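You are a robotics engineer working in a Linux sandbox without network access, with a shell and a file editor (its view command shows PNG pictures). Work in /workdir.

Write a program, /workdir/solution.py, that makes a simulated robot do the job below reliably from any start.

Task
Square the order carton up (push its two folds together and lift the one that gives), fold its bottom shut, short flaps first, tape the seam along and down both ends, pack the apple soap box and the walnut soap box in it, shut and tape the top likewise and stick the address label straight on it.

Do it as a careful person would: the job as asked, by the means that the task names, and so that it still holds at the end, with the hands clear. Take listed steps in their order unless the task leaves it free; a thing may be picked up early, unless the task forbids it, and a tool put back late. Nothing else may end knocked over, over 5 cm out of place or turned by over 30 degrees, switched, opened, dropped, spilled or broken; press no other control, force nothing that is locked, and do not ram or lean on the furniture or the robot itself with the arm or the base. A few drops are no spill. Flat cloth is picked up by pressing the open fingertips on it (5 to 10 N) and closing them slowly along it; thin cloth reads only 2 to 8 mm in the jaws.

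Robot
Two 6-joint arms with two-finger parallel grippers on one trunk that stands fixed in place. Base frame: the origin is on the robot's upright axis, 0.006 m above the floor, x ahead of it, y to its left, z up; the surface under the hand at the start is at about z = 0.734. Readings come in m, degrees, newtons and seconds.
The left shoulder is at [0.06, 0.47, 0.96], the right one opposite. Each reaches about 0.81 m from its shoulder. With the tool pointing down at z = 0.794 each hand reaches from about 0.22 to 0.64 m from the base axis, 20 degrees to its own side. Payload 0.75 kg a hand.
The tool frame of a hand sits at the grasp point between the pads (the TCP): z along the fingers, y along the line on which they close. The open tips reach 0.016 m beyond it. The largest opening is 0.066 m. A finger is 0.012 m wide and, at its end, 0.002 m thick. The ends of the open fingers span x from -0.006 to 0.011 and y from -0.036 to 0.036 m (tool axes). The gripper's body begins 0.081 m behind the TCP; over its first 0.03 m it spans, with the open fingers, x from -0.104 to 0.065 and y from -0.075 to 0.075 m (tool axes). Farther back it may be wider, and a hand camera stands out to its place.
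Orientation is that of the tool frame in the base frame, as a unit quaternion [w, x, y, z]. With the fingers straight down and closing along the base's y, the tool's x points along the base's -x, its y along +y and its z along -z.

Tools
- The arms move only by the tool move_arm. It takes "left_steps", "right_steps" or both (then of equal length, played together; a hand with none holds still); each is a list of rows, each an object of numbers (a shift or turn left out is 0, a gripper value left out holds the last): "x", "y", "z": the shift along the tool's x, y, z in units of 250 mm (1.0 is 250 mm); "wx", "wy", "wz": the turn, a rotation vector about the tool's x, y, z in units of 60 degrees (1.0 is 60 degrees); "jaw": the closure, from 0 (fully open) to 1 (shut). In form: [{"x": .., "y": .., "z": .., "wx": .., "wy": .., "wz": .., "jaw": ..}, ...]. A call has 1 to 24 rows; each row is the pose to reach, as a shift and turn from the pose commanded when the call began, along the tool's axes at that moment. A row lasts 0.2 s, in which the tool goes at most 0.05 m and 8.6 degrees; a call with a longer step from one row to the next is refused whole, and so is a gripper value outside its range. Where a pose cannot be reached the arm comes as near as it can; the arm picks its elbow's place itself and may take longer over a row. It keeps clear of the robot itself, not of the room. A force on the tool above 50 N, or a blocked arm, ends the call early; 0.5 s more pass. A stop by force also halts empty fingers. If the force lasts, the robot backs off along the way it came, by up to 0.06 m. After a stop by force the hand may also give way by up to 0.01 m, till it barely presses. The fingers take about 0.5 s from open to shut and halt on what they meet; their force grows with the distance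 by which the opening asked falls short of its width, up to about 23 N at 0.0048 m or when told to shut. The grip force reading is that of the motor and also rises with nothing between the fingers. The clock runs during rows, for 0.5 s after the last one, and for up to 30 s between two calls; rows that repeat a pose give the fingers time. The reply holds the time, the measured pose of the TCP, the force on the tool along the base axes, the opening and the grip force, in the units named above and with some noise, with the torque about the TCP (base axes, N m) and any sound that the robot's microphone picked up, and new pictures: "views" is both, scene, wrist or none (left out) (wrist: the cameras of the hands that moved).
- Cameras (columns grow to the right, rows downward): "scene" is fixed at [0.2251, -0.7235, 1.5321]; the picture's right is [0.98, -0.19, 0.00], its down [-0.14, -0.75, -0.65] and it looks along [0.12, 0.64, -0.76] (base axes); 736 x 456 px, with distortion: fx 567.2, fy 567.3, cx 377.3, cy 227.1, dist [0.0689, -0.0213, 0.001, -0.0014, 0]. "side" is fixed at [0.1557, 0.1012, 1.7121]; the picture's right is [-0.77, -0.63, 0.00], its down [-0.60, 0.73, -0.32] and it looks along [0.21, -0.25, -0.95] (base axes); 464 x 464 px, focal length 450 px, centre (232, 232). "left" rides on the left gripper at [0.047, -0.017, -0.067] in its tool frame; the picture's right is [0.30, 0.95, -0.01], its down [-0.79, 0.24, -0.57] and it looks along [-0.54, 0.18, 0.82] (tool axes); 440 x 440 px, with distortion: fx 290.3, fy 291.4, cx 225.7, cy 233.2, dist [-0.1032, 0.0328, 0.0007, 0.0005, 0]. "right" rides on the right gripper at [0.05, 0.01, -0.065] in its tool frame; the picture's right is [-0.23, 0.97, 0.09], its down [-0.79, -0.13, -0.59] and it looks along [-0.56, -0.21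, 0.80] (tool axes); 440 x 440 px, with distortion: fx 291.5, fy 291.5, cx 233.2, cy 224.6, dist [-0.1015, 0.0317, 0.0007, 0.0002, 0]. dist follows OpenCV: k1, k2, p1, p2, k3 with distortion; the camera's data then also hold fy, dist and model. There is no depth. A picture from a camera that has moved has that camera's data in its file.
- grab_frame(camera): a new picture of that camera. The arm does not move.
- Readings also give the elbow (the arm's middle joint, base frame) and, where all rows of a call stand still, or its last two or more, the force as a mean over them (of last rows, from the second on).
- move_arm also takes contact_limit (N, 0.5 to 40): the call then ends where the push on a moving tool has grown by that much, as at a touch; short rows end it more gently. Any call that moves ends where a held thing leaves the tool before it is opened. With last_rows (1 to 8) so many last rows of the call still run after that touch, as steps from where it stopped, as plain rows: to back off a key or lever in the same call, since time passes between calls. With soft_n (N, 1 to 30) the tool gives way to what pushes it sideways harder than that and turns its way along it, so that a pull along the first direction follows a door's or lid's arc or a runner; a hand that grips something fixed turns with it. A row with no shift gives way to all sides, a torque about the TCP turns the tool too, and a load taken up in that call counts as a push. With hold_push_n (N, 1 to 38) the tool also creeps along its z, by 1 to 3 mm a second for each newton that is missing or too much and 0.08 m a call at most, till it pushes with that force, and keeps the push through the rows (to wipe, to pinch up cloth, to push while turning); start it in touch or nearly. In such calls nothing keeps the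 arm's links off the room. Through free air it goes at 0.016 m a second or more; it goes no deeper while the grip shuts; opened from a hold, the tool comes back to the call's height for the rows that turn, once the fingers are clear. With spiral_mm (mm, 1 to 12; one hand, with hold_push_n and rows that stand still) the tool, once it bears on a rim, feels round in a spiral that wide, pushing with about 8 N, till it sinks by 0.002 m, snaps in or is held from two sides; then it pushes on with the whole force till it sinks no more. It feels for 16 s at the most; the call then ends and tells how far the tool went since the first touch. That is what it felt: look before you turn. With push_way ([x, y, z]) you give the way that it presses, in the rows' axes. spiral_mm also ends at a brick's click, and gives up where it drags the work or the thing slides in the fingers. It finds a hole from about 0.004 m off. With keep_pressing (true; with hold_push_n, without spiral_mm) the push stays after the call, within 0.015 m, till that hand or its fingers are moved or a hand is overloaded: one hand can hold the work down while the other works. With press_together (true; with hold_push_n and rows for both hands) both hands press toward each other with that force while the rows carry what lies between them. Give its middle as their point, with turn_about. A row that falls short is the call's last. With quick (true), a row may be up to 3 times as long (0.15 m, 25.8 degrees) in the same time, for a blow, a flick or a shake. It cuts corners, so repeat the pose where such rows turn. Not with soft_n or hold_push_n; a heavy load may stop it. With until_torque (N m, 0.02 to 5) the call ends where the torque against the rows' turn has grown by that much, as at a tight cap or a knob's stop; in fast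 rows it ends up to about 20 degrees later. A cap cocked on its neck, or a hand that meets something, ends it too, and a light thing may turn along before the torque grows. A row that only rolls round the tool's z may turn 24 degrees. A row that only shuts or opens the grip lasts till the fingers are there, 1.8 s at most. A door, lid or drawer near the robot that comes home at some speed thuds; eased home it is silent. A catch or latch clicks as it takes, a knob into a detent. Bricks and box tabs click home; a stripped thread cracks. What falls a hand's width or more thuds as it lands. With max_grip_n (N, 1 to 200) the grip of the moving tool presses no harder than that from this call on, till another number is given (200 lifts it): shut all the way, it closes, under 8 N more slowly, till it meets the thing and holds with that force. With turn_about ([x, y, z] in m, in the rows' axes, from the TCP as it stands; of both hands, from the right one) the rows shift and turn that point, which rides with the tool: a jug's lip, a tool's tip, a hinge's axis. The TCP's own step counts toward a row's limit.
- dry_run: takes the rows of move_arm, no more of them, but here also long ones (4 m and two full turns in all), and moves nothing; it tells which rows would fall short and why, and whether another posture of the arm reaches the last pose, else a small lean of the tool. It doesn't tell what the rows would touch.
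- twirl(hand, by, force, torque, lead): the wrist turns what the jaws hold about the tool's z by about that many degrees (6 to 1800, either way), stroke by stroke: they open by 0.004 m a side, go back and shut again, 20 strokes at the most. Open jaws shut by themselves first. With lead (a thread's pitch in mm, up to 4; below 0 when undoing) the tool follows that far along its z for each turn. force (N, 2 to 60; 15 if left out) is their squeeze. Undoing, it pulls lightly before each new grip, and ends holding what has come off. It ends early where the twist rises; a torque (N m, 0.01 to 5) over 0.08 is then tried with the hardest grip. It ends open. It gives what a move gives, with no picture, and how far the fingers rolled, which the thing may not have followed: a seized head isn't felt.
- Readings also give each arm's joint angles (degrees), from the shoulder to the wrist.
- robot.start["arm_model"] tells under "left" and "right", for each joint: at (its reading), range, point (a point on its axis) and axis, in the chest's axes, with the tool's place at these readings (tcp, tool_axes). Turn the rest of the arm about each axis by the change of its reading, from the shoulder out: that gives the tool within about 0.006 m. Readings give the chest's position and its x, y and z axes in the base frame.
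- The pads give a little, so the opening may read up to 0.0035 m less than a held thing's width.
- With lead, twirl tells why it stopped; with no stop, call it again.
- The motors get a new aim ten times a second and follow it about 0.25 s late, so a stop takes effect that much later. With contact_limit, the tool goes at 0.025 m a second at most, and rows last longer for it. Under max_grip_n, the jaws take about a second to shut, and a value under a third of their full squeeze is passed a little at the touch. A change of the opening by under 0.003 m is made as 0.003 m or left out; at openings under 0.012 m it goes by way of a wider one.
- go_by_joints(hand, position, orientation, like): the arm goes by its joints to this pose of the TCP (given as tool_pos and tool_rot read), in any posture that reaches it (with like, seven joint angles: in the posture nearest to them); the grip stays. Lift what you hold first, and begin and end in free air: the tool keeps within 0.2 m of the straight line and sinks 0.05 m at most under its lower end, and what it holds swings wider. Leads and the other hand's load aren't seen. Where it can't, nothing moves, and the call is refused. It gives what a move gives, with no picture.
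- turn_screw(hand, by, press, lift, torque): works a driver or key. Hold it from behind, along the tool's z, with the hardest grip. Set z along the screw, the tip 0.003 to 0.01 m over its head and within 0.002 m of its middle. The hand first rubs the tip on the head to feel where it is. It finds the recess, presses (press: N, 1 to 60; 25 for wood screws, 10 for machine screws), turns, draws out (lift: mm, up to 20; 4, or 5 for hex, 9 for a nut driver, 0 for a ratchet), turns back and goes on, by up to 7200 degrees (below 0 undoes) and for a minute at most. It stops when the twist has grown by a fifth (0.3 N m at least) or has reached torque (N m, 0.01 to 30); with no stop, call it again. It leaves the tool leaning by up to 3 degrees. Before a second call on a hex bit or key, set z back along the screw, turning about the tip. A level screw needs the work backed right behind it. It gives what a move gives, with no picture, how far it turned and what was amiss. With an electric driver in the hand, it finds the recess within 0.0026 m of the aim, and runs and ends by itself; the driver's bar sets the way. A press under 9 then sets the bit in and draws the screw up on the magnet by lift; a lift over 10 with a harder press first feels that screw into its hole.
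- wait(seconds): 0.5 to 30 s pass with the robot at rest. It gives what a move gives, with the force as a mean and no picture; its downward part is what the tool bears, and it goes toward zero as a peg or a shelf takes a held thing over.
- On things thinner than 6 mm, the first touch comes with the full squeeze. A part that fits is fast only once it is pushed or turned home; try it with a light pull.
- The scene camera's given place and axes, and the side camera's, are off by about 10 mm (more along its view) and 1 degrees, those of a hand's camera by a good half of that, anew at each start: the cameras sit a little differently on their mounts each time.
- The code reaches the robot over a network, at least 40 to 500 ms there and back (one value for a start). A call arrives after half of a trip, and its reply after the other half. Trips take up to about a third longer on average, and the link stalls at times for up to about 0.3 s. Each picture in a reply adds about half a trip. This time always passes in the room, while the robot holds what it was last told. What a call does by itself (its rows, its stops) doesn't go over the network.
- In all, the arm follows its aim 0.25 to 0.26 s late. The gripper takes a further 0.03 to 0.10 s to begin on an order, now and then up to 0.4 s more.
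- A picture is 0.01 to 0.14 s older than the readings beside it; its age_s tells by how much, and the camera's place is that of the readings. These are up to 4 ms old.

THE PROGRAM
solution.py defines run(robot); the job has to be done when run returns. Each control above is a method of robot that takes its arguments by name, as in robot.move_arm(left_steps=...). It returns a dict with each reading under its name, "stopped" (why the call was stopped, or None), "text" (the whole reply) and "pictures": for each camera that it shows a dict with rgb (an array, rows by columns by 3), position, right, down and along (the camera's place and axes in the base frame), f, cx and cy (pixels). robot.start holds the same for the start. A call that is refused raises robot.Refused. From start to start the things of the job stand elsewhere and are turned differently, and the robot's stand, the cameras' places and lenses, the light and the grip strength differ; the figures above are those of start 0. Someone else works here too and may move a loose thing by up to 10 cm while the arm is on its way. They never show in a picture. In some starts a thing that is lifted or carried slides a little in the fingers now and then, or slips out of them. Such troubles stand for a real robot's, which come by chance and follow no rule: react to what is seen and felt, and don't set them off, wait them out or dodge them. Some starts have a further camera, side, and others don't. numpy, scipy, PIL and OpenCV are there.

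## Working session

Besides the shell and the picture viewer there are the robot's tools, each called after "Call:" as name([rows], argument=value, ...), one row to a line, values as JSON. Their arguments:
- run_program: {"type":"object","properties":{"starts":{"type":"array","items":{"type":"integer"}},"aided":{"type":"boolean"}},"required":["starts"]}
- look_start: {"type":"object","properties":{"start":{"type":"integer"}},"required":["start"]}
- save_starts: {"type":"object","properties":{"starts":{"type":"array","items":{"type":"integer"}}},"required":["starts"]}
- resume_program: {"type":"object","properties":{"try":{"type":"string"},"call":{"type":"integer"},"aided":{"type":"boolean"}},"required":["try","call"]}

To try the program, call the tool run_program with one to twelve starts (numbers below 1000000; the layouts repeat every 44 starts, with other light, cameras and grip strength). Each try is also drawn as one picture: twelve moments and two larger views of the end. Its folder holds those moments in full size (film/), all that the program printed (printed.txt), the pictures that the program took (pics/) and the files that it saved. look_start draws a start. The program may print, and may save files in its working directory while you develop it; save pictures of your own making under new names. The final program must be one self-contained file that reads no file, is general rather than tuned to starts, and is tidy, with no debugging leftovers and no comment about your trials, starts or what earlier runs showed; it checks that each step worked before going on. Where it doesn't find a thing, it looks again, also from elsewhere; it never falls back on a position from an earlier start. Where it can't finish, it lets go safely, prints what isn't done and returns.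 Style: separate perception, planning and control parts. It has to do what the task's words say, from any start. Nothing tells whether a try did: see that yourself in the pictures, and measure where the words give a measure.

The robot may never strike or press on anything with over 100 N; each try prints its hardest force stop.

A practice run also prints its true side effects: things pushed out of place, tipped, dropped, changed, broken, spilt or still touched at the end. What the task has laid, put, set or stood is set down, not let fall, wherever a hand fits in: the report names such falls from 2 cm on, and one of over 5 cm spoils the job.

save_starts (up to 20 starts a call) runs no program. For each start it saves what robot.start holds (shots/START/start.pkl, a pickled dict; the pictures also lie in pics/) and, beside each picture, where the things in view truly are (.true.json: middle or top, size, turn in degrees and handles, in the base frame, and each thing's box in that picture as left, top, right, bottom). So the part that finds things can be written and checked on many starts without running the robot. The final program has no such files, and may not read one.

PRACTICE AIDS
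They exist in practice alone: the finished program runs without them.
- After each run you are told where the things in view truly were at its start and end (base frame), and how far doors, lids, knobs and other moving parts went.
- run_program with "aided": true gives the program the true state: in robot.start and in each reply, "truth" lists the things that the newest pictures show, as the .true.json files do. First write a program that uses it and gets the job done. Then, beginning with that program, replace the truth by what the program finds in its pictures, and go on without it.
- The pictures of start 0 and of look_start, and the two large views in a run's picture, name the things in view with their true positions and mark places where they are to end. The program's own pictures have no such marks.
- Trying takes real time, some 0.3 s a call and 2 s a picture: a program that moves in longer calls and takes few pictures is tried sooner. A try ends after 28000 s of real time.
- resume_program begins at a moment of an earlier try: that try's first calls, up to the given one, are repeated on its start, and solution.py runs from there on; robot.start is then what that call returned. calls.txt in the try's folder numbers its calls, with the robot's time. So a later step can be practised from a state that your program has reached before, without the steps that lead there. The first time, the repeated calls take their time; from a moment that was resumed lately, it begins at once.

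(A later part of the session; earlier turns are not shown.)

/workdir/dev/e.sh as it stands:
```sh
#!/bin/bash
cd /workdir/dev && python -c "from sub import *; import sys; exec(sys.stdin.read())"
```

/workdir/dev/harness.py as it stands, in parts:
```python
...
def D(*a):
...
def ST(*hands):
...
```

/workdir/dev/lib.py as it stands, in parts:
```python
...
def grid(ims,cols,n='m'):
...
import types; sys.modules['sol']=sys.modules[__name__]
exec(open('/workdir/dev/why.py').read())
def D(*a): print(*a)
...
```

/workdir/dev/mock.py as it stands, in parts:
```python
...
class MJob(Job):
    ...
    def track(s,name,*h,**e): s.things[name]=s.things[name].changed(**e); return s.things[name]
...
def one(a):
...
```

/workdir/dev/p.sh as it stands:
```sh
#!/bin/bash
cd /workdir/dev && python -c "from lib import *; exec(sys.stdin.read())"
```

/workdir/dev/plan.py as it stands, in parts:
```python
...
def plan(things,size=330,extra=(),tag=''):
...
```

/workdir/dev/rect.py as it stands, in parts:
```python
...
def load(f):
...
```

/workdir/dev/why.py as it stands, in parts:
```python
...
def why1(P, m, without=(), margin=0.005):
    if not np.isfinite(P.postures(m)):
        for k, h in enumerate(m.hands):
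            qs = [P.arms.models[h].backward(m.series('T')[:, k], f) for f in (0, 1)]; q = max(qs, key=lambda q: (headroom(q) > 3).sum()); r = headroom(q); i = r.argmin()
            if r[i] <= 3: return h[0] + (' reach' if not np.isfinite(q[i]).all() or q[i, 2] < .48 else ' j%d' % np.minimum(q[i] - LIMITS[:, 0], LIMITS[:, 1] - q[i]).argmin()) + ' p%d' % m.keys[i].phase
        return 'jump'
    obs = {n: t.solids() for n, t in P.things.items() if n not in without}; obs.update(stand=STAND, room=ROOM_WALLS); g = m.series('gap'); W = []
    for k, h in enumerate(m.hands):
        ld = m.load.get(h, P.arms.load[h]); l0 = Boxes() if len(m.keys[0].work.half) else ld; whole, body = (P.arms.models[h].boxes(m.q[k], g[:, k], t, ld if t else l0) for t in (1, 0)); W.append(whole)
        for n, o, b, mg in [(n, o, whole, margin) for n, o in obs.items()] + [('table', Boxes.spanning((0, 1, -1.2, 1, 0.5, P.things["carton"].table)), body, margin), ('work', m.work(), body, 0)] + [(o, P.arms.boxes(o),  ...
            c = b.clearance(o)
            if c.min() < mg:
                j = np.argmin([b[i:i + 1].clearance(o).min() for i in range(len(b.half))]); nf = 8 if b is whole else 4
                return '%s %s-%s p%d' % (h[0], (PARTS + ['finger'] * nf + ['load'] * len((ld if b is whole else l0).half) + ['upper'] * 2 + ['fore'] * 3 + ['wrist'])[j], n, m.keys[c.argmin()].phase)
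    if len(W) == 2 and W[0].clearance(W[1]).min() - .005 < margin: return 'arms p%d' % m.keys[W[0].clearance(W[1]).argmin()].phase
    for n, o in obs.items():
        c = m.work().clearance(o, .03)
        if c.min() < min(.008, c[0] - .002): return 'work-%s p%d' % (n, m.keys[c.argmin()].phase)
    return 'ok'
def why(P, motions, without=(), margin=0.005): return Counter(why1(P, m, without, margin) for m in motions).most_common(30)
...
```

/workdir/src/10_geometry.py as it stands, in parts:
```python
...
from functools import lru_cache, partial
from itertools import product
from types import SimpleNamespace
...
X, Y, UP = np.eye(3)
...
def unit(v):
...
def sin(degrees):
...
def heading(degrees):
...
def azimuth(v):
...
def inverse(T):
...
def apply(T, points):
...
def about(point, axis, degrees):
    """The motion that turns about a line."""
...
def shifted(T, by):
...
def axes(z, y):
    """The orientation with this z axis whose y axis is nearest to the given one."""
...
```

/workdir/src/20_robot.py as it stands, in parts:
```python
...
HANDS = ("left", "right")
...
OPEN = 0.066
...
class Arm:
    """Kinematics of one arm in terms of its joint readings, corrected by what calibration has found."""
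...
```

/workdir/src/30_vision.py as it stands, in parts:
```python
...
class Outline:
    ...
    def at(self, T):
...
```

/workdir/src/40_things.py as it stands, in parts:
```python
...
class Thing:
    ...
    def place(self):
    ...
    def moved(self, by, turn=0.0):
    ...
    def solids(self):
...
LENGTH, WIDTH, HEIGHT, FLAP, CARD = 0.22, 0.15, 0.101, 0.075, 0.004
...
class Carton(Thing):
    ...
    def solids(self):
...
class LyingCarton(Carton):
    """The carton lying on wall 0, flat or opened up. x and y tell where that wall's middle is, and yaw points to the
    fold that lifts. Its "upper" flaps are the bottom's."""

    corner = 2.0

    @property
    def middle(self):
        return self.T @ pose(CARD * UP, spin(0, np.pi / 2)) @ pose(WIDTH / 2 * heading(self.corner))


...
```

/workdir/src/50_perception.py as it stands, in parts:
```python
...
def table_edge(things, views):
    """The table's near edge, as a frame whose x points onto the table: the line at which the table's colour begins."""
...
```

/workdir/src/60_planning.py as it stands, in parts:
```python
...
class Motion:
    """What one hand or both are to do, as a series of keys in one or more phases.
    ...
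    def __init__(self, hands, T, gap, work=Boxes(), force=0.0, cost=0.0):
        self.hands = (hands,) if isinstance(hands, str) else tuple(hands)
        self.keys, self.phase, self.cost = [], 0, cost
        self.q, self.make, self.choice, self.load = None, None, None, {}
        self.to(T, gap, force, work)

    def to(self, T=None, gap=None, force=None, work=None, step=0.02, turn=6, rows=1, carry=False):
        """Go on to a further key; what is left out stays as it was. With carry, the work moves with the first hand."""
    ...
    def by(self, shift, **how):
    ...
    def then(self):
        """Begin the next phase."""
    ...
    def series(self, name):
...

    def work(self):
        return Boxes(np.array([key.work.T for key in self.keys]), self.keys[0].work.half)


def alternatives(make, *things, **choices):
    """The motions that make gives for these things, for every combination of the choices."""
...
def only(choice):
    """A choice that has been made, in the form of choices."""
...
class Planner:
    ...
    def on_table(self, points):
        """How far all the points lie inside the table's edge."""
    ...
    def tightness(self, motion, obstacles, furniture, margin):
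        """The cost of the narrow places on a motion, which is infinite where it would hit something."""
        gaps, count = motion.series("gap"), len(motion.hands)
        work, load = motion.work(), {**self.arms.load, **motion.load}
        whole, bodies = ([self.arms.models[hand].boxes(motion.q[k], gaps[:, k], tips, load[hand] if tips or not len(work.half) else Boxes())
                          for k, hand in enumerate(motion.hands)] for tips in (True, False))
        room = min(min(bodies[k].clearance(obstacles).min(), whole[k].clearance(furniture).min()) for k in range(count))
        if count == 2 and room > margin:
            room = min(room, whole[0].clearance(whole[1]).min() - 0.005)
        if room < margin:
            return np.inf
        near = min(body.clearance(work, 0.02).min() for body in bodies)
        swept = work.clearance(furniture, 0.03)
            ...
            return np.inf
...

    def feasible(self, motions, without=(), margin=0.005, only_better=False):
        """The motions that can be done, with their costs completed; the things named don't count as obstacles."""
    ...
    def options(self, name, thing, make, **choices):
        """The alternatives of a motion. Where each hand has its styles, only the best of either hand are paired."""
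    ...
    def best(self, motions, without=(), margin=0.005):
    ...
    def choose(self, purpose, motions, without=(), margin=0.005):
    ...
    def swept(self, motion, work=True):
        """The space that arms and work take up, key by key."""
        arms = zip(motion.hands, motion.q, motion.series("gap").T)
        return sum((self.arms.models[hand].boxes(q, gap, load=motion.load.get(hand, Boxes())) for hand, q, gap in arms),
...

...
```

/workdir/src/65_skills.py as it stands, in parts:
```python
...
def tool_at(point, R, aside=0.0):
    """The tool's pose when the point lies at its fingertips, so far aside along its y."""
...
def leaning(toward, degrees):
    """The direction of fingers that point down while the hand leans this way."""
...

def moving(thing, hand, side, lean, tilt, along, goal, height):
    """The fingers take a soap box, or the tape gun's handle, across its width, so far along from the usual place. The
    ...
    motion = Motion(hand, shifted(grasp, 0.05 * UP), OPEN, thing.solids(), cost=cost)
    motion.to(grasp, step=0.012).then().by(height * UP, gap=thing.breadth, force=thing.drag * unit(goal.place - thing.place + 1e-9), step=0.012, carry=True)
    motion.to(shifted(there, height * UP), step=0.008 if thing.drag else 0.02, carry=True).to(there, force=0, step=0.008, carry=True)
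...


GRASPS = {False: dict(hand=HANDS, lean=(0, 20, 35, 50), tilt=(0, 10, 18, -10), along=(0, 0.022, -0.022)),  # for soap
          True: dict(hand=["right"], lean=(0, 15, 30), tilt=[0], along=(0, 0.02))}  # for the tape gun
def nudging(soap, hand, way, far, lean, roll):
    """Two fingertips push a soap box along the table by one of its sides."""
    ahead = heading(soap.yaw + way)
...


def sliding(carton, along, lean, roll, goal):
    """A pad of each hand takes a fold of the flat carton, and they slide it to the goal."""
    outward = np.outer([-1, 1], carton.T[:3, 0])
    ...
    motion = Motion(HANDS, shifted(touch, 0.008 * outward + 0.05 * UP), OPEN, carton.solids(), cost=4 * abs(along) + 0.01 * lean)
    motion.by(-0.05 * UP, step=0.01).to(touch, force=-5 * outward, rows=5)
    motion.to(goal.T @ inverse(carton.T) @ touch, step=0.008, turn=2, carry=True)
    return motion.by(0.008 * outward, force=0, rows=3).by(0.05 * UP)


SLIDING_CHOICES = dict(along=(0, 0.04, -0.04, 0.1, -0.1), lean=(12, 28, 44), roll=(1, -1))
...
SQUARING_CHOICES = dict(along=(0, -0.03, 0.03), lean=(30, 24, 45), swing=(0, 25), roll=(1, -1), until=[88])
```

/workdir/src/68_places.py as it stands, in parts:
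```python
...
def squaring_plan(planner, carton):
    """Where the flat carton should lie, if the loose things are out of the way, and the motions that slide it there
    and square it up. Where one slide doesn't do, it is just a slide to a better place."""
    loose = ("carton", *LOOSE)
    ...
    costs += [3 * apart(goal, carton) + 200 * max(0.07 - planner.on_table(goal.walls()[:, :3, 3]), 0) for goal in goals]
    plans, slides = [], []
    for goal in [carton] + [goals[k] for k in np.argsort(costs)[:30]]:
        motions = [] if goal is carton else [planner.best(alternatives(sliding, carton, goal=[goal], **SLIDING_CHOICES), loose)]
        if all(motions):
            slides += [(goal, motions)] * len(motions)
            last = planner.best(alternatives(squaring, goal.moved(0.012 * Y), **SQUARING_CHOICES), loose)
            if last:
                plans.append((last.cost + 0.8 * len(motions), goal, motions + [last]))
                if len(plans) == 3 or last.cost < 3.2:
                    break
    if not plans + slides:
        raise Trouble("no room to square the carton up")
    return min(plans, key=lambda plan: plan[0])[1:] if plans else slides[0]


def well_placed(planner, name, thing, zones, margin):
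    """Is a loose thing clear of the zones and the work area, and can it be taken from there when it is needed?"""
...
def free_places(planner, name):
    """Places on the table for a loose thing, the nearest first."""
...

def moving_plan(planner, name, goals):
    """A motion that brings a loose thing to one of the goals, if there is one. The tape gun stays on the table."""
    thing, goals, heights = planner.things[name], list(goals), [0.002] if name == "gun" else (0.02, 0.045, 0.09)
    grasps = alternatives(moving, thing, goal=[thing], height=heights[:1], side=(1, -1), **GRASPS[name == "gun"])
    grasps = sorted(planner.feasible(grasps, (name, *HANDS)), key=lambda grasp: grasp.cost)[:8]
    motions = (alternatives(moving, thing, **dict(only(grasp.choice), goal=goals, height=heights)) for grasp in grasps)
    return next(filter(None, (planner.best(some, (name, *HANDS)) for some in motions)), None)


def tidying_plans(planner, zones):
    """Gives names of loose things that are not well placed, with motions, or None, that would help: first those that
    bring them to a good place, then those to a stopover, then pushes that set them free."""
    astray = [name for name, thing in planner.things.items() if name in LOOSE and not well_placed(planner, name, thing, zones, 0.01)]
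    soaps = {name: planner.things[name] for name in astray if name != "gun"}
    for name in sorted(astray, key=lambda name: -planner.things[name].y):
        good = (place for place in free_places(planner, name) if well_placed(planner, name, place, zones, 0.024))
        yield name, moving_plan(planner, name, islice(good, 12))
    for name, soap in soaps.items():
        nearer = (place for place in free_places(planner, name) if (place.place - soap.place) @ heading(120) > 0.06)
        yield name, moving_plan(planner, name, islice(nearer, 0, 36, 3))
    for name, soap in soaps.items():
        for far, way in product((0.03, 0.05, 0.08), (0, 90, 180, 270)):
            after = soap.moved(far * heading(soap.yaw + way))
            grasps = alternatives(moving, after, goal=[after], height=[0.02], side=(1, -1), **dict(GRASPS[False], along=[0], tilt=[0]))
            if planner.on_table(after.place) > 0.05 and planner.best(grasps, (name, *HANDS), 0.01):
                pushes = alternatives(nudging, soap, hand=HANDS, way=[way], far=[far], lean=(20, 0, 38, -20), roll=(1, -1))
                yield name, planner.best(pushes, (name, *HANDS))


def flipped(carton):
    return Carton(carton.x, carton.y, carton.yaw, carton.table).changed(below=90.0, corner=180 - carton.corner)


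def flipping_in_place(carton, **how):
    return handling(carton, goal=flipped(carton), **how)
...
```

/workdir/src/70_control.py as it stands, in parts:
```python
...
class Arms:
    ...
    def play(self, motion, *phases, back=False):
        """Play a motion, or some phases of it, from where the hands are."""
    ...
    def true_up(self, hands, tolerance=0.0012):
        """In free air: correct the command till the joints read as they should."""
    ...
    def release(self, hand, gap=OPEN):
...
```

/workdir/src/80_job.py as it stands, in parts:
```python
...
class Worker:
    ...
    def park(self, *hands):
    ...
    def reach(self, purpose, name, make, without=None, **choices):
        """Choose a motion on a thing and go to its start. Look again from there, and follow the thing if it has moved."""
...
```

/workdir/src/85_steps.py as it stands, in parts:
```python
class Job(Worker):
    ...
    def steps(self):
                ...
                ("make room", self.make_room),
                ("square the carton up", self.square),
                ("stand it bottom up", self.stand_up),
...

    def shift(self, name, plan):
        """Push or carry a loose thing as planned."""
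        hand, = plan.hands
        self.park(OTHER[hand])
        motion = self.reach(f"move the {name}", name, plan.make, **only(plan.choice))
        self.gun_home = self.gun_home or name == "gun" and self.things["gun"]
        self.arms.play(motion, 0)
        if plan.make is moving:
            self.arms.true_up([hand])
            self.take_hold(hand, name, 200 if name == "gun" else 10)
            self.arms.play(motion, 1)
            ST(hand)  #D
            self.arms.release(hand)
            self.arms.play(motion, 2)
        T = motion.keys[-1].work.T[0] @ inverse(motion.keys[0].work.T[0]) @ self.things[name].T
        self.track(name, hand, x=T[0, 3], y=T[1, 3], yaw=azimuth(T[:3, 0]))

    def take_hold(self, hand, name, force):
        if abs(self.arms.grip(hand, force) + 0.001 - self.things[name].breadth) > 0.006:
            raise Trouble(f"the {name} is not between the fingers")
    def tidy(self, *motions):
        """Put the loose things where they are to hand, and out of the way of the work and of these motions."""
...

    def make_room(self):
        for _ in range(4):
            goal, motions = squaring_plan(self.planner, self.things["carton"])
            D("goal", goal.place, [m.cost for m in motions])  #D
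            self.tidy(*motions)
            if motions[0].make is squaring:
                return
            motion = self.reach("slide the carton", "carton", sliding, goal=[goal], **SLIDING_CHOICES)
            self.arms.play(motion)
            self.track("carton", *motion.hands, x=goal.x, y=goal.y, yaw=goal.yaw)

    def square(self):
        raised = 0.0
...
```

```bash
cd /workdir && dev/e.sh <<'EOF'
sub(10,'from itertools import product','from itertools import islice, product')
sub(65,'''    motion.to(grasp, step=0.012).then().by(height * UP, gap=thing.breadth, force=''','''    motion.breadth = thing.breadth
    motion.to(grasp, step=0.012).then().by(height * UP, gap=0, force=''')
sub(60,'''        self.keys, self.phase, self.cost = [], 0, cost
''','''        self.keys, self.phase, self.cost, self.breadth = [], 0, cost, 0.0
''')
sub(60,'''    def work(self):''','''    def gaps(self):
        """The openings, which are no narrower than what is held."""
        return np.maximum(self.series("gap"), self.breadth)

    def work(self):''')
sub(60,'gaps, count = motion.series("gap"),','gaps, count = motion.gaps(),')
sub(60,'motion.series("gap").T','motion.gaps().T')
sub('/workdir/dev/why.py',"g = m.series('gap')","g = m.gaps()")
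EOF
cd dev && time G='move the|astray|slide' python mock.py 0 3 | sed 's/astray \[\] | //g; s/move the //g; s/ the carton//' | cut -c1-330
```

```text
 0 8s cpu1 TROUBLE 1 no room to square up
 1 105s cpu2 walnut [0.02, 1, left, 20, 0, 0] 0.97 | apple [0.02, -1, left, 20, 0, 0] 1.19 | astray []
 2 152s cpu4 apple [0.02, 1, left, 0, 0, 0] 0.57 | walnut [0.045, -1, left, 0, 0, -0.022] 2.5 | gun [0.002, -1, right, 0, 0, 0] 0.36 | slide [-0.04, 12, 1] 1.07 | astray []
 3 112s cpu5 walnut [0.02, -1, left, 0, 0, 0] 0.87 | slide [0, 12, 1] 0.79 | astray []
 4 134s cpu4 apple [0.02, -1, left, 0, 0, 0] 0.77 | walnut [0.02, -1, left, 0, 0, 0] 1.44 | slide [-0.04, 28, 1] 1.31 | astray []
 5 153s cpu3 walnut [0.02, 1, left, 0, 0, -0.022] 1.16 | apple [0.045, -1, left, 0, 0, 0] 3.6 | gun [0.002, 1, right, 0, 0, 0] 0.78 | slide [-0.04, 12, 1] 0.98 | astray []
 6 152s cpu5 walnut [0.02, -1, left, 0, 0, 0] 0.98 | apple [0.02, -1, left, 0, 0, 0] 2.26 | gun [0.002, 1, right, 0, 0, 0] 1.27 | slide [-0.04, 28, 1] 1.28 | astray []
 7 127s cpu5 walnut [0.02, -1, left, 0, 0, 0] 1.23 | apple [0.02, 1, left, 0, 0, 0] 0.97 | slide [0, 28, 1] 1.23 | astray []
 8 112s cpu3 walnut [0.02, -1, left, 0, 0, 0] 0.91 | slide [-0.1, 12, 1] 1.8 | astray []
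 9 131s cpu4 apple [0.02, 1, left, 20, 0, 0] 1.07 | walnut [0.02, 1, left, 0, 0, 0] 1.09 | slide [0, 28, 1] 1.09 | astray []
10 153s cpu5 apple [0.02, -1, left, 0, 0, 0] 0.74 | walnut [0.02, -1, left, 0, 0, 0] 1.18 | gun [0.002, 1, right, 0, 0, 0] 0.54 | slide [-0.04, 12, 1] 1.03 | astray []
11 138s cpu3 walnut [0.09, -1, left, 0, 0, 0] 3.48 | gun [0.002, -1, right, 0, 0, 0] 0.39 | slide [0, 12, 1] 0.72 | astray []
12 90s cpu2 walnut [0.02, 1, left, 0, 10, 0] 2.1 | apple [0.02, 1, left, 20, 0, 0] 1.13 | gun [0.002, -1, right, 0, 0, 0] 1.3 | TROUBLE 2 no way to square up
13 124s cpu2 walnut [0.02, -1, left, 20, 0, 0] 1.07 | apple [0.045, -1, left, 0, 0, 0] 1.83 | gun [0.002, -1, right, 0, 0, 0] 0.88 | astray []
14 151s cpu5 apple [0.02, -1, left, 0, 0, 0] 0.92 | walnut [0.02, -1, left, 20, 0, 0] 1.91 | gun [0.002, -1, right, 0, 0, 0] 1.15 | slide [0, 28, 1] 1.2 | astray []
15 110s cpu4 walnut [0.09, 1, left, 20, 0, 0] 3.13 | gun [0.002, 1, right, 0, 0, 0] 0.29 | astray [apple]
16 124s cpu2 apple [0.02, 1, left, 0, 0, 0] 0.84 | walnut [0.02, 1, left, 0, 0, 0] 1.32 | gun [0.002, 1, right, 0, 0, 0] 0.28 | astray []
17 127s cpu3 walnut [0.02, 1, left, 0, 0, 0] 0.8 | apple [0.02, 1, left, 20, 10, 0] 2.21 | slide [-0.04, 44, 1] 2.03 | astray []
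18 140s cpu9 walnut [0.02, -1, left, 0, 0, 0] 2.24 | gun [0.002, -1, right, 0, 0, 0] 0.48 | astray [apple] | slide [0.04, 44, 1] 2.54 | astray [apple]
19 139s cpu4 apple [0.02, -1, left, 0, 0, 0] 0.59 | walnut [0.09, -1, left, 0, 0, -0.022] 3.61 | slide [-0.04, 28, 1] 1.58 | astray []
20 152s cpu4 walnut [0.02, -1, left, 0, -10, 0] 2.34 | apple [0.02, -1, left, 0, 0, 0] 1.22 | gun [0.002, -1, right, 0, 0, 0] 0.5 | slide [0.04, 28, 1] 1.67 | astray []
21 117s cpu2 walnut [0.02, 1, left, 0, 0, 0] 0.81 | apple [0.02, 1, left, 0, 0, 0] 1.0 | gun [0.002, 1, right, 0, 0, 0] 0.31 | astray []
22 130s cpu3 apple [0.045, -1, left, 0, 0, 0] 1.87 | gun [0.002, 1, right, 0, 0, 0] 0.63 | slide [-0.04, 12, 1] 0.91 | astray []
23 126s cpu2 walnut [0.02, -1, left, 0, 0, -0.022] 1.57 | apple [0.02, -1, left, 0, 0, 0] 1.31 | gun [0.002, -1, right, 0, 0, 0] 1.19 | astray []
24 122s cpu2 walnut [0.02, -1, left, 0, 0, 0] 0.66 | apple [0.02, -1, left, 0, 0, 0] 1.11 | gun [0.002, 1, right, 0, 0, 0] 0.31 | astray []
25 147s cpu5 apple [0.02, 1, left, 35, 0, 0.022] 1.58 | walnut [0.02, 1, left, 0, 0, 0] 1.05 | gun [0.002, 1, right, 0, 0, 0] 0.3 | slide [-0.04, 12, 1] 0.94 | astray []
26 157s cpu4 apple [0.02, -1, left, 20, 0, 0.022] 2.71 | walnut [0.09, -1, left, 0, 0, 0] 1.8 | gun [0.002, 1, right, 0, 0, 0] 1.35 | slide [-0.04, 12, 1] 0.94 | astray []
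27 125s cpu2 walnut [0.02, 1, left, 20, 0, 0] 0.86 | apple [0.09, 1, left, 20, 0, 0] 3.68 | gun [0.002, 1, right, 0, 0, 0] 0.47 | astray []
28 108s cpu2 apple [0.02, -1, left, 0, 0, 0] 1.4 | walnut [0.02, -1, left, 20, 0, 0] 1.06 | astray []
29 8s cpu1 TROUBLE 1 no room to square up
30 43s cpu2 apple [0.02, 1, left, 20, 0, 0] 1.16 | gun [0.002, -1, right, 0, 0, 0] 0.3 | astray [walnut] | WHY slide [(l reach p0, 22), (work-walnut p0, 5), (l j1 p0, 2), (l d405-stand p0, 1)] | TROUBLE 1 no way to slide the carton
31 126s cpu5 walnut [0.02, 1, left, 20, 0, 0] 1.89 | gun [0.002, 1, right, 0, 0, 0] 0.47 | apple [0.02, 1, right, 35, 0, 0.022] 1.67 | astray [apple]
32 134s cpu3 apple [0.02, 1, left, 0, 0, -0.022] 1.89 | walnut [0.09, -1, left, 0, 0, 0] 2.75 | slide [0, 12, 1] 0.77 | astray []
33 107s cpu2 apple [0.02, -1, left, 0, 0, 0] 0.8 | walnut [0.02, -1, left, 20, 0, 0] 1.42 | astray []
34 149s cpu4 apple [0.02, 1, left, 0, 0, 0] 0.89 | walnut [0.02, 1, left, 0, 0, 0] 1.92 | gun [0.002, -1, right, 0, 0, 0] 0.51 | slide [-0.04, 28, 1] 1.52 | astray []
35 138s cpu5 apple [0.045, 1, left, 0, 0, 0] 2.24 | gun [0.002, -1, right, 0, 0, 0] 0.51 | slide [0.04, 28, 1] 1.48 | astray []
36 146s cpu3 walnut [0.02, -1, left, 50, 0, 0.022] 2.51 | apple [0.02, -1, left, 0, 0, 0] 0.83 | gun [0.002, -1, right, 0, 0, 0] 0.41 | slide [-0.1, 12, 1] 1.15 | astray []
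37 127s cpu2 apple [0.02, 1, left, 20, -10, 0.022] 2.51 | walnut [0.09, 1, left, 0, 0, 0] 2.46 | gun [0.002, 1, right, 0, 0, 0] 0.82 | astray []
38 104s cpu2 apple [0.02, -1, left, 20, 10, 0] 2.6 | walnut [0.02, 1, left, 0, 0, 0] 0.95 | astray []
39 120s cpu2 walnut [0.02, 1, left, 0, 0, 0] 0.69 | apple [0.02, 1, left, 0, 0, 0] 1.91 | gun [0.002, 1, right, 0, 0, 0] 0.52 | astray []
real	1m8.884s
user	2m13.474s
sys	0m0.612s
```

```bash
cd /workdir && cat >> dev/lib.py <<'EOF'
def state(s,k=None):
    import mock,__main__; __main__.MJob=mock.MJob
    return pickle.load(open(f'/tmp/mock_{s}_{k}.pkl' if k else f'/tmp/fail_{s}.pkl','rb'))
EOF
dev/p.sh <<'EOF'
from plan import plan
J={s:state(s,k) for s,k in ((12,0),(15,2),(18,2),(31,2),(30,0),(0,0),(29,0))}
grid([plan(j.things,480,tag=s) for s,j in list(J.items())[:6]],3)
j=J[12]; print(j.things['carton'].corner,why(j.planner,alternatives(squaring,j.things['carton'],**SQUARING_CHOICES),['carton'])[:5])
for s,n in ((15,'apple'),(18,'apple'),(31,'apple'),(30,'walnut')):
    j=J[s]; t=j.things[n]; print(s,t.place,t.yaw,why(j.planner,alternatives(moving,t,goal=[t],height=[.02],side=(1,-1),**GRASPS[False]),[n,*HANDS])[:9])
for s in (0,29):
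    j=J[s]; c=j.things['carton']; print(s,why(j.planner,alternatives(sliding,c,goal=[c],**SLIDING_CHOICES),['carton',*LOOSE])[:9])
EOF
```

```text
28 [('l reach p0', 24), ('l j1 p0', 10), ('l j1 p1', 2)]
15 [0.241 0.066 0.747] -174.0 [('l finger-stand p0', 23), ('l cam-stand p0', 21), ('r finger-stand p0', 21), ('r cam-stand p0', 19), ('l finger-stand p1', 16), ('r finger-stand p1', 16), ('l d405-stand p0', 16), ('r d405-stand p0', 15), ('work-stand p1', 14)]
18 [0.24  0.169 0.74 ] -157.0 [('r reach p0', 52), ('l finger-stand p0', 29), ('l finger-stand p1', 23), ('l cam-stand p1', 13), ('r finger-stand p0', 13), ('l cam-stand p0', 10), ('l d405-stand p0', 9), ('r finger-stand p1', 7), ('r d405-stand p0', 6)]
31 [0.4   0.07  0.738] -91.0 [('l finger-feeder p0', 66), ('ok', 57), ('r reach p0', 24), ('l finger-feeder p1', 11), ('r finger-feeder p0', 6), ('r d405-table p0', 6), ('l finger-feeder p2', 5), ('r d405-table p1', 4), ('r j1 p0', 2)]
30 [ 0.598 -0.018  0.736] 172.0 [('l reach p0', 74), ('r reach p0', 70), ('r j1 p0', 12), ('l j1 p0', 8), ('l finger-feeder p0', 6), ('r finger-carton p0', 5), ('l j1 p1', 4), ('r j1 p1', 4), ('l reach p1', 2)]
0 [('l reach p0', 14), ('l finger-feeder p0', 10), ('l j1 p0', 2), ('l rail-feeder p0', 2), ('l cam-feeder p0', 2)]
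29 [('l reach p0', 28), ('l j1 p0', 2)]
```

View /workdir/pics/m.png

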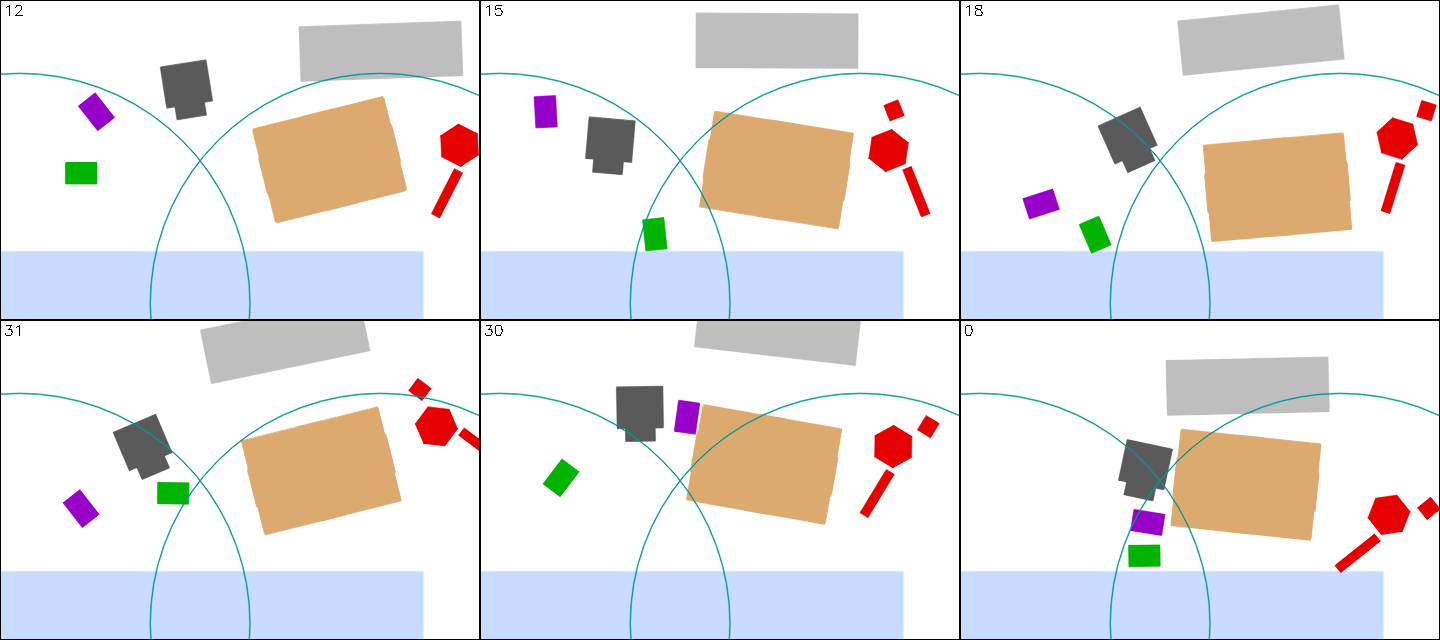

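```bash
cd /workdir && dev/e.sh <<'EOF'
cut(65,'def moving(','def sliding(','''def moving(thing, hand, side, lean, goal, height, tilt=0, turn=0, along=0.0):
    """The fingers take a soap box, or the tape gun's handle, across its width, so far along from the usual place.

    The hand leans toward its shoulder; it may also tilt across, and stand turned against the thing, which then gives way.
    Phases: down to it; over to the goal; up again.
    """
    ahead, across = (axis * np.sign(axis @ (Arm(hand).shoulder - thing.place)) for axis in thing.T[:3, :2].T)
    spot = apply(thing.T, thing.hold) + along * ahead
    grasp, twisted = tool_at(spot, axes(leaning(ahead, lean) - across * sin(tilt), side * across)), about(spot, UP, turn)
    there, pull = goal.T @ inverse(thing.T) @ grasp, thing.drag * unit(goal.place - thing.place + 1e-9)
    cost = goal.cost + 0.005 * abs(lean) + 0.05 * (abs(tilt) + abs(turn)) + 15 * abs(along) + 15 * height
    motion = Motion(hand, shifted(twisted @ grasp, 0.05 * UP), OPEN, thing.solids(), cost=cost)
    motion.breadth = thing.breadth
    motion.to(twisted @ grasp, work=thing.solids().at(twisted), step=0.012).then().by(height * UP, gap=0, force=pull, step=0.012, carry=True)
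    motion.to(shifted(there, height * UP), step=0.008 if thing.drag else 0.02, carry=True).to(there, force=0, step=0.008, carry=True)
    return motion.then().by(0.05 * UP, gap=OPEN)


MOVING_GUN = dict(make=moving, hand=["right"], side=(1, -1), lean=(0, 15, 30), height=[0.002])
MOVING_SOAP_PLAINLY = dict(make=moving, hand=["left"], side=(1, -1), lean=(0, 20, 35), height=[0.02])
MOVING_SOAP = dict(MOVING_SOAP_PLAINLY, hand=HANDS, lean=(0, 20, 35, 50, -25), tilt=(0, 10, -10, -20), turn=(0, 15, -15), along=(0, 0.022, -0.022))


def nudging(thing, hand, way, far, lean, roll):
    """Two fingertips push a soap box or the flat carton along the table by one of its sides."""
    ahead = heading(thing.yaw + way)
    side = apply(thing.T, thing.hold) - (thing.size[way % 180 // 90] / 2 + 0.01 - 0.012 * sin(lean)) * ahead
    touch = tool_at(side + 0.007 * abs(sin(lean)) * UP, axes(leaning(-ahead, lean), roll * np.cross(ahead, UP)))
    motion = Motion(hand, shifted(touch, 0.05 * UP - 0.01 * ahead), min(thing.size[1] - 0.024, OPEN), thing.solids(), cost=0.01 * abs(lean))
    motion.by(-0.05 * UP, step=0.012).then().to(touch).by(far * ahead, force=1.2 * ahead, step=0.008, carry=True)
    return motion.then().by(-0.01 * ahead, force=0).by(0.05 * UP)


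NUDGING = dict(make=nudging, hand=HANDS, lean=(20, 0, 38, -20), roll=(1, -1))


''')
sub(40,'''    corner = 2.0
''','''    corner = 2.0
    size, hold = (LENGTH + WIDTH, HEIGHT + 2 * FLAP), (WIDTH / 2, 0, 0.003)  # while it is flat
''')
cut(68,'    plans, slides = [], []','def well_placed','''    plans, slides = [], []
    for goal in [carton] + [goals[k] for k in np.argsort(costs)[:30]]:
        motions = [] if goal is carton else [planner.best(alternatives(sliding, carton, goal=[goal], **SLIDING_CHOICES), loose)]
        if all(motions):
            slides += motions
            motions += [planner.best(alternatives(squaring, goal.moved(off * Y), **SQUARING_CHOICES), loose) for off in (-0.004, 0.012)]
        if all(motions):
            plans.append((motions[-2].cost + motions[-1].cost + 1.6 * len(motions), motions))
            if len(plans) == 3 or motions[-2].cost + motions[-1].cost < 6.4:
                break
    if plans:
        return min(plans, key=lambda plan: plan[0])[1]
    return slides[:1] or [planner.choose("get at the carton", planner.options("carton", carton, way=[270], far=[0.05], **NUDGING), loose)]


''')
sub(68,'''    """Where the flat carton should lie, if the loose things are out of the way, and the motions that slide it there
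    and square it up. Where one slide doesn't do, it is just a slide to a better place."""''','''    """The motions that slide the flat carton to a good place, if need be, and square it up, given that the loose things
    are out of the way. Where one slide doesn't do, it is just a slide or a pull to a better place."""''')
cut(68,'def moving_plan(','def flipped(','''def moving_plan(planner, name, goals):
    """A motion that brings a loose thing to one of the goals, if there is one. The tape gun stays on the table."""
    thing, goals, skill = planner.things[name], list(goals), MOVING_GUN if name == "gun" else MOVING_SOAP
    for hand in skill["hand"]:
        grasps = planner.feasible(planner.options(name, thing, **dict(skill, hand=[hand], goal=[thing])), (name, *HANDS))
        for grasp in sorted(grasps, key=lambda grasp: grasp.cost)[:6]:
            choices = dict(only(grasp.choice), goal=goals, height=skill["height"] + [0.045, 0.09] * (name != "gun"))
            motion = planner.best(alternatives(moving, thing, **choices), (name, *HANDS))
            if motion:
                return motion
    return None


def tidying_plans(planner, zones):
    """Gives names of loose things that are not well placed, with motions, or None, that would help: first those that
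    bring them to a good place, then those that bring or push them to where the left hand has room to take them."""
    def in_the_open(soap):
        grasps = planner.options(name, soap, goal=[soap], **MOVING_SOAP_PLAINLY)
        return planner.on_table(soap.place) > 0.05 and planner.best(grasps, (name, *HANDS), 0.012)

    astray = [name for name, thing in planner.things.items() if name in LOOSE and not well_placed(planner, name, thing, zones, 0.01)]
    soaps = {name: planner.things[name] for name in astray if name != "gun"}
    for name in sorted(astray, key=lambda name: -planner.things[name].y):
        good = (place for place in free_places(planner, name) if well_placed(planner, name, place, zones, 0.024))
        yield name, moving_plan(planner, name, islice(good, 0, 48, 3))
    for name, soap in soaps.items():
        nearer = (place for place in free_places(planner, name) if (place.place - soap.place) @ heading(140) > 0.05)
        yield name, moving_plan(planner, name, islice(filter(in_the_open, nearer), 16))
    for (name, soap), far, way in product(soaps.items(), (0.03, 0.05, 0.08), (0, 90, 180, 270)):
        if in_the_open(soap.moved(far * heading(soap.yaw + way))):
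            yield name, planner.best(planner.options(name, soap, way=[way], far=[far], **NUDGING), (name, *HANDS))


''')
cut(85,'    def make_room(','    def square(','''    def make_room(self):
        for _ in range(6):
            motions = squaring_plan(self.planner, self.things["carton"])
            D("plan", [m.cost for m in motions])  #D
            self.tidy(*motions)
            if motions[0].make is squaring:
                return
            self.shift("carton", motions[0])

''')
cut(85,'    def shift(','    def take_hold(','''    def shift(self, name, plan):
        """Push or carry a thing as planned."""
        self.park(*set(HANDS) - set(plan.hands))
        motion, hand = self.reach(f"move the {name}", name, plan.make, **only(plan.choice)), plan.hands[0]
        if name == "gun":
            self.gun_home = self.gun_home or self.things["gun"]
        self.arms.play(motion, 0)
        self.arms.true_up(plan.hands)
        if plan.make is moving:
            self.take_hold(hand, name, 200 if name == "gun" else 10)
        self.arms.play(motion, 1)
        ST(*plan.hands)  #D
        if plan.make is moving:
            self.arms.release(hand)
        self.arms.play(motion, 2)
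        T = motion.keys[-1].work.T[0] @ inverse(motion.keys[0].work.T[0]) @ self.things[name].T
        self.track(name, *plan.hands, x=T[0, 3], y=T[1, 3], yaw=azimuth(T[:3, 0]))

''')
sub(65,'''    motion.by(-0.05 * UP, step=0.01).to(touch, force=-5 * outward, rows=5)''','''    motion.by(-0.05 * UP, step=0.01).then().to(touch, force=-5 * outward, rows=5)''')
sub(65,'''    return motion.by(0.008 * outward, force=0, rows=3)''','''    return motion.then().by(0.008 * outward, force=0, rows=3)''')
sub(65,'''and they slide it to the goal."""''','''and they slide it to the goal. Phases: down; slide; off."""''')
sub(65,'''by one of its sides."""''','''by one of its sides. Phases: down; push; off."""''')
EOF
cd dev && time G='move the|astray|slide' python mock.py 0 3 | sed 's/astray \[\] | //g; s/move the //g' > /tmp/m03.txt; grep -E '^( 0|12|15|18|29|30|31) |TROU|Trace|astray \[[a-z]' /tmp/m03.txt | cut -c1-430; grep -c ' 0.09' /tmp/m03.txt
```

```text
 0 75s cpu22 walnut [left, -1, 0, 0.02, 10, 0, 0] 3.08 | astray [gun, apple] | carton [270, 0.05, right, -20, 1] 1.21 | astray [gun, apple] | carton [270, 0.05, right, 0, 1] 0.82 | astray [gun, apple] | carton [270, 0.05, right, 0, 1] 0.8 | astray [gun, apple] | WHY carton [(work-gun p1, 1)] | TROUBLE 1 no way to carton
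12 153s cpu5 walnut [left, 1, 0, 0.02, 10, 0, 0] 2.16 | apple [left, 1, 20, 0.02, 0, 0, 0] 1.19 | gun [right, -1, 0, 0.002] 1.31 | carton [-0.1, 44, 1] 2.84 | astray []
15 110s cpu7 walnut [left, 1, 20, 0.09, 0, 0, 0] 3.4 | gun [right, 1, 0, 0.002] 0.3 | astray [apple]
18 142s cpu18 walnut [left, -1, 0, 0.02, 0, 0, 0] 2.3 | gun [right, -1, 0, 0.002] 0.48 | astray [apple] | carton [0.04, 44, 1] 2.54 | astray [apple]
29 127s cpu10 apple [left, 1, 0, 0.02, 0, 0, 0] 0.77 | walnut [left, 1, 0, 0.045, 0, 0, 0] 2.11 | carton [270, 0.05, right, 0, 1] 0.73 | carton [270, 0.05, right, 0, 1] 0.35 | carton [270, 0.05, right, 0, 1] 0.33 | carton [270, 0.05, right, 0, 1] 0.32 | carton [270, 0.05, right, 0, 1] 0.32 | carton [270, 0.05, right, 0, 1] 0.5 | TROUBLE 2 no way to square the carton up
30 43s cpu4 apple [left, 1, 20, 0.02, 0, 0, 0] 1.23 | gun [right, -1, 0, 0.002] 0.31 | astray [walnut] | WHY carton [(work-walnut p1, 1)] | TROUBLE 1 no way to carton
31 135s cpu3 walnut [left, 1, 20, 0.02, 0, 0, 0] 1.95 | apple [left, -1, 35, 0.09, 10, 0, -0.022] 5.54 | gun [right, 1, 0, 0.002] 0.49 | astray []
7
real	2m9.145s
user	4m12.918s
sys	0m0.636s
```

```bash
cd /workdir && dev/p.sh <<'EOF'
J={s:state(s,k) for s,k in ((15,2),(18,2),(30,0),(0,1),(29,1))}
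for s,n in ((15,'apple'),(0,'apple'),(0,'gun'),(30,'walnut')):
    j=J[s]; t=j.things[n]; print(s,t.place,t.yaw,why(j.planner,j.planner.options(n,t,**dict(MOVING_GUN if n=='gun' else dict(MOVING_SOAP,height=[.008],hand=['right' if s==30 else 'left']),goal=[t])),[n,*HANDS])[:7])
j=J[29]
for d in (.05,.1,.15):
    c=j.things['carton']; c=c.moved(d*heading(c.yaw+270))
    print(c.place,why(j.planner,alternatives(sliding,c,goal=[c],**SLIDING_CHOICES),['carton',*LOOSE])[:9],j.planner.table_edge[0,3])
EOF
```

```text
15 [0.241 0.066 0.747] -174.0 [('l finger-stand p0', 81), ('ok', 77), ('l finger-stand p1', 59), ('l cam-stand p1', 46), ('l cam-stand p0', 41), ('l d405-stand p0', 33), ('l d405-stand p1', 12)]
0 [0.237 0.041 0.734] -89.0 [('l finger-stand p0', 139), ('l finger-walnut p0', 131), ('l finger-walnut p1', 26), ('jump', 16), ('l rail-stand p1', 10), ('l rail-stand p0', 9), ('l finger-stand p1', 9)]
0 [ 0.3112 -0.5717  0.734 ] -51.57666151485242 [('r finger-stand p0', 5), ('r d405-stand p0', 1)]
30 [ 0.598 -0.018  0.736] 172.0 [('r reach p0', 322), ('r reach p1', 14), ('r j1 p1', 12), ('r j1 p0', 8), ('r d405-carton p0', 2), ('r finger-carton p0', 1), ('r cam-carton p0', 1)]
[ 0.4275 -0.1586  0.744 ] [('l reach p0', 22), ('r finger-stand p0', 6), ('l reach p1', 2)] 0.2263420587665597
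[ 0.3839 -0.1342  0.744 ] [('l reach p0', 16), ('r finger-stand p0', 6), ('jump', 6), ('l j1 p1', 2)] 0.2263420587665597
[ 0.3402 -0.1099  0.744 ] [('jump', 12), ('l reach p0', 8), ('r finger-stand p0', 6), ('l j1 p1', 2), ('r cam-stand p0', 2)] 0.2263420587665597
```

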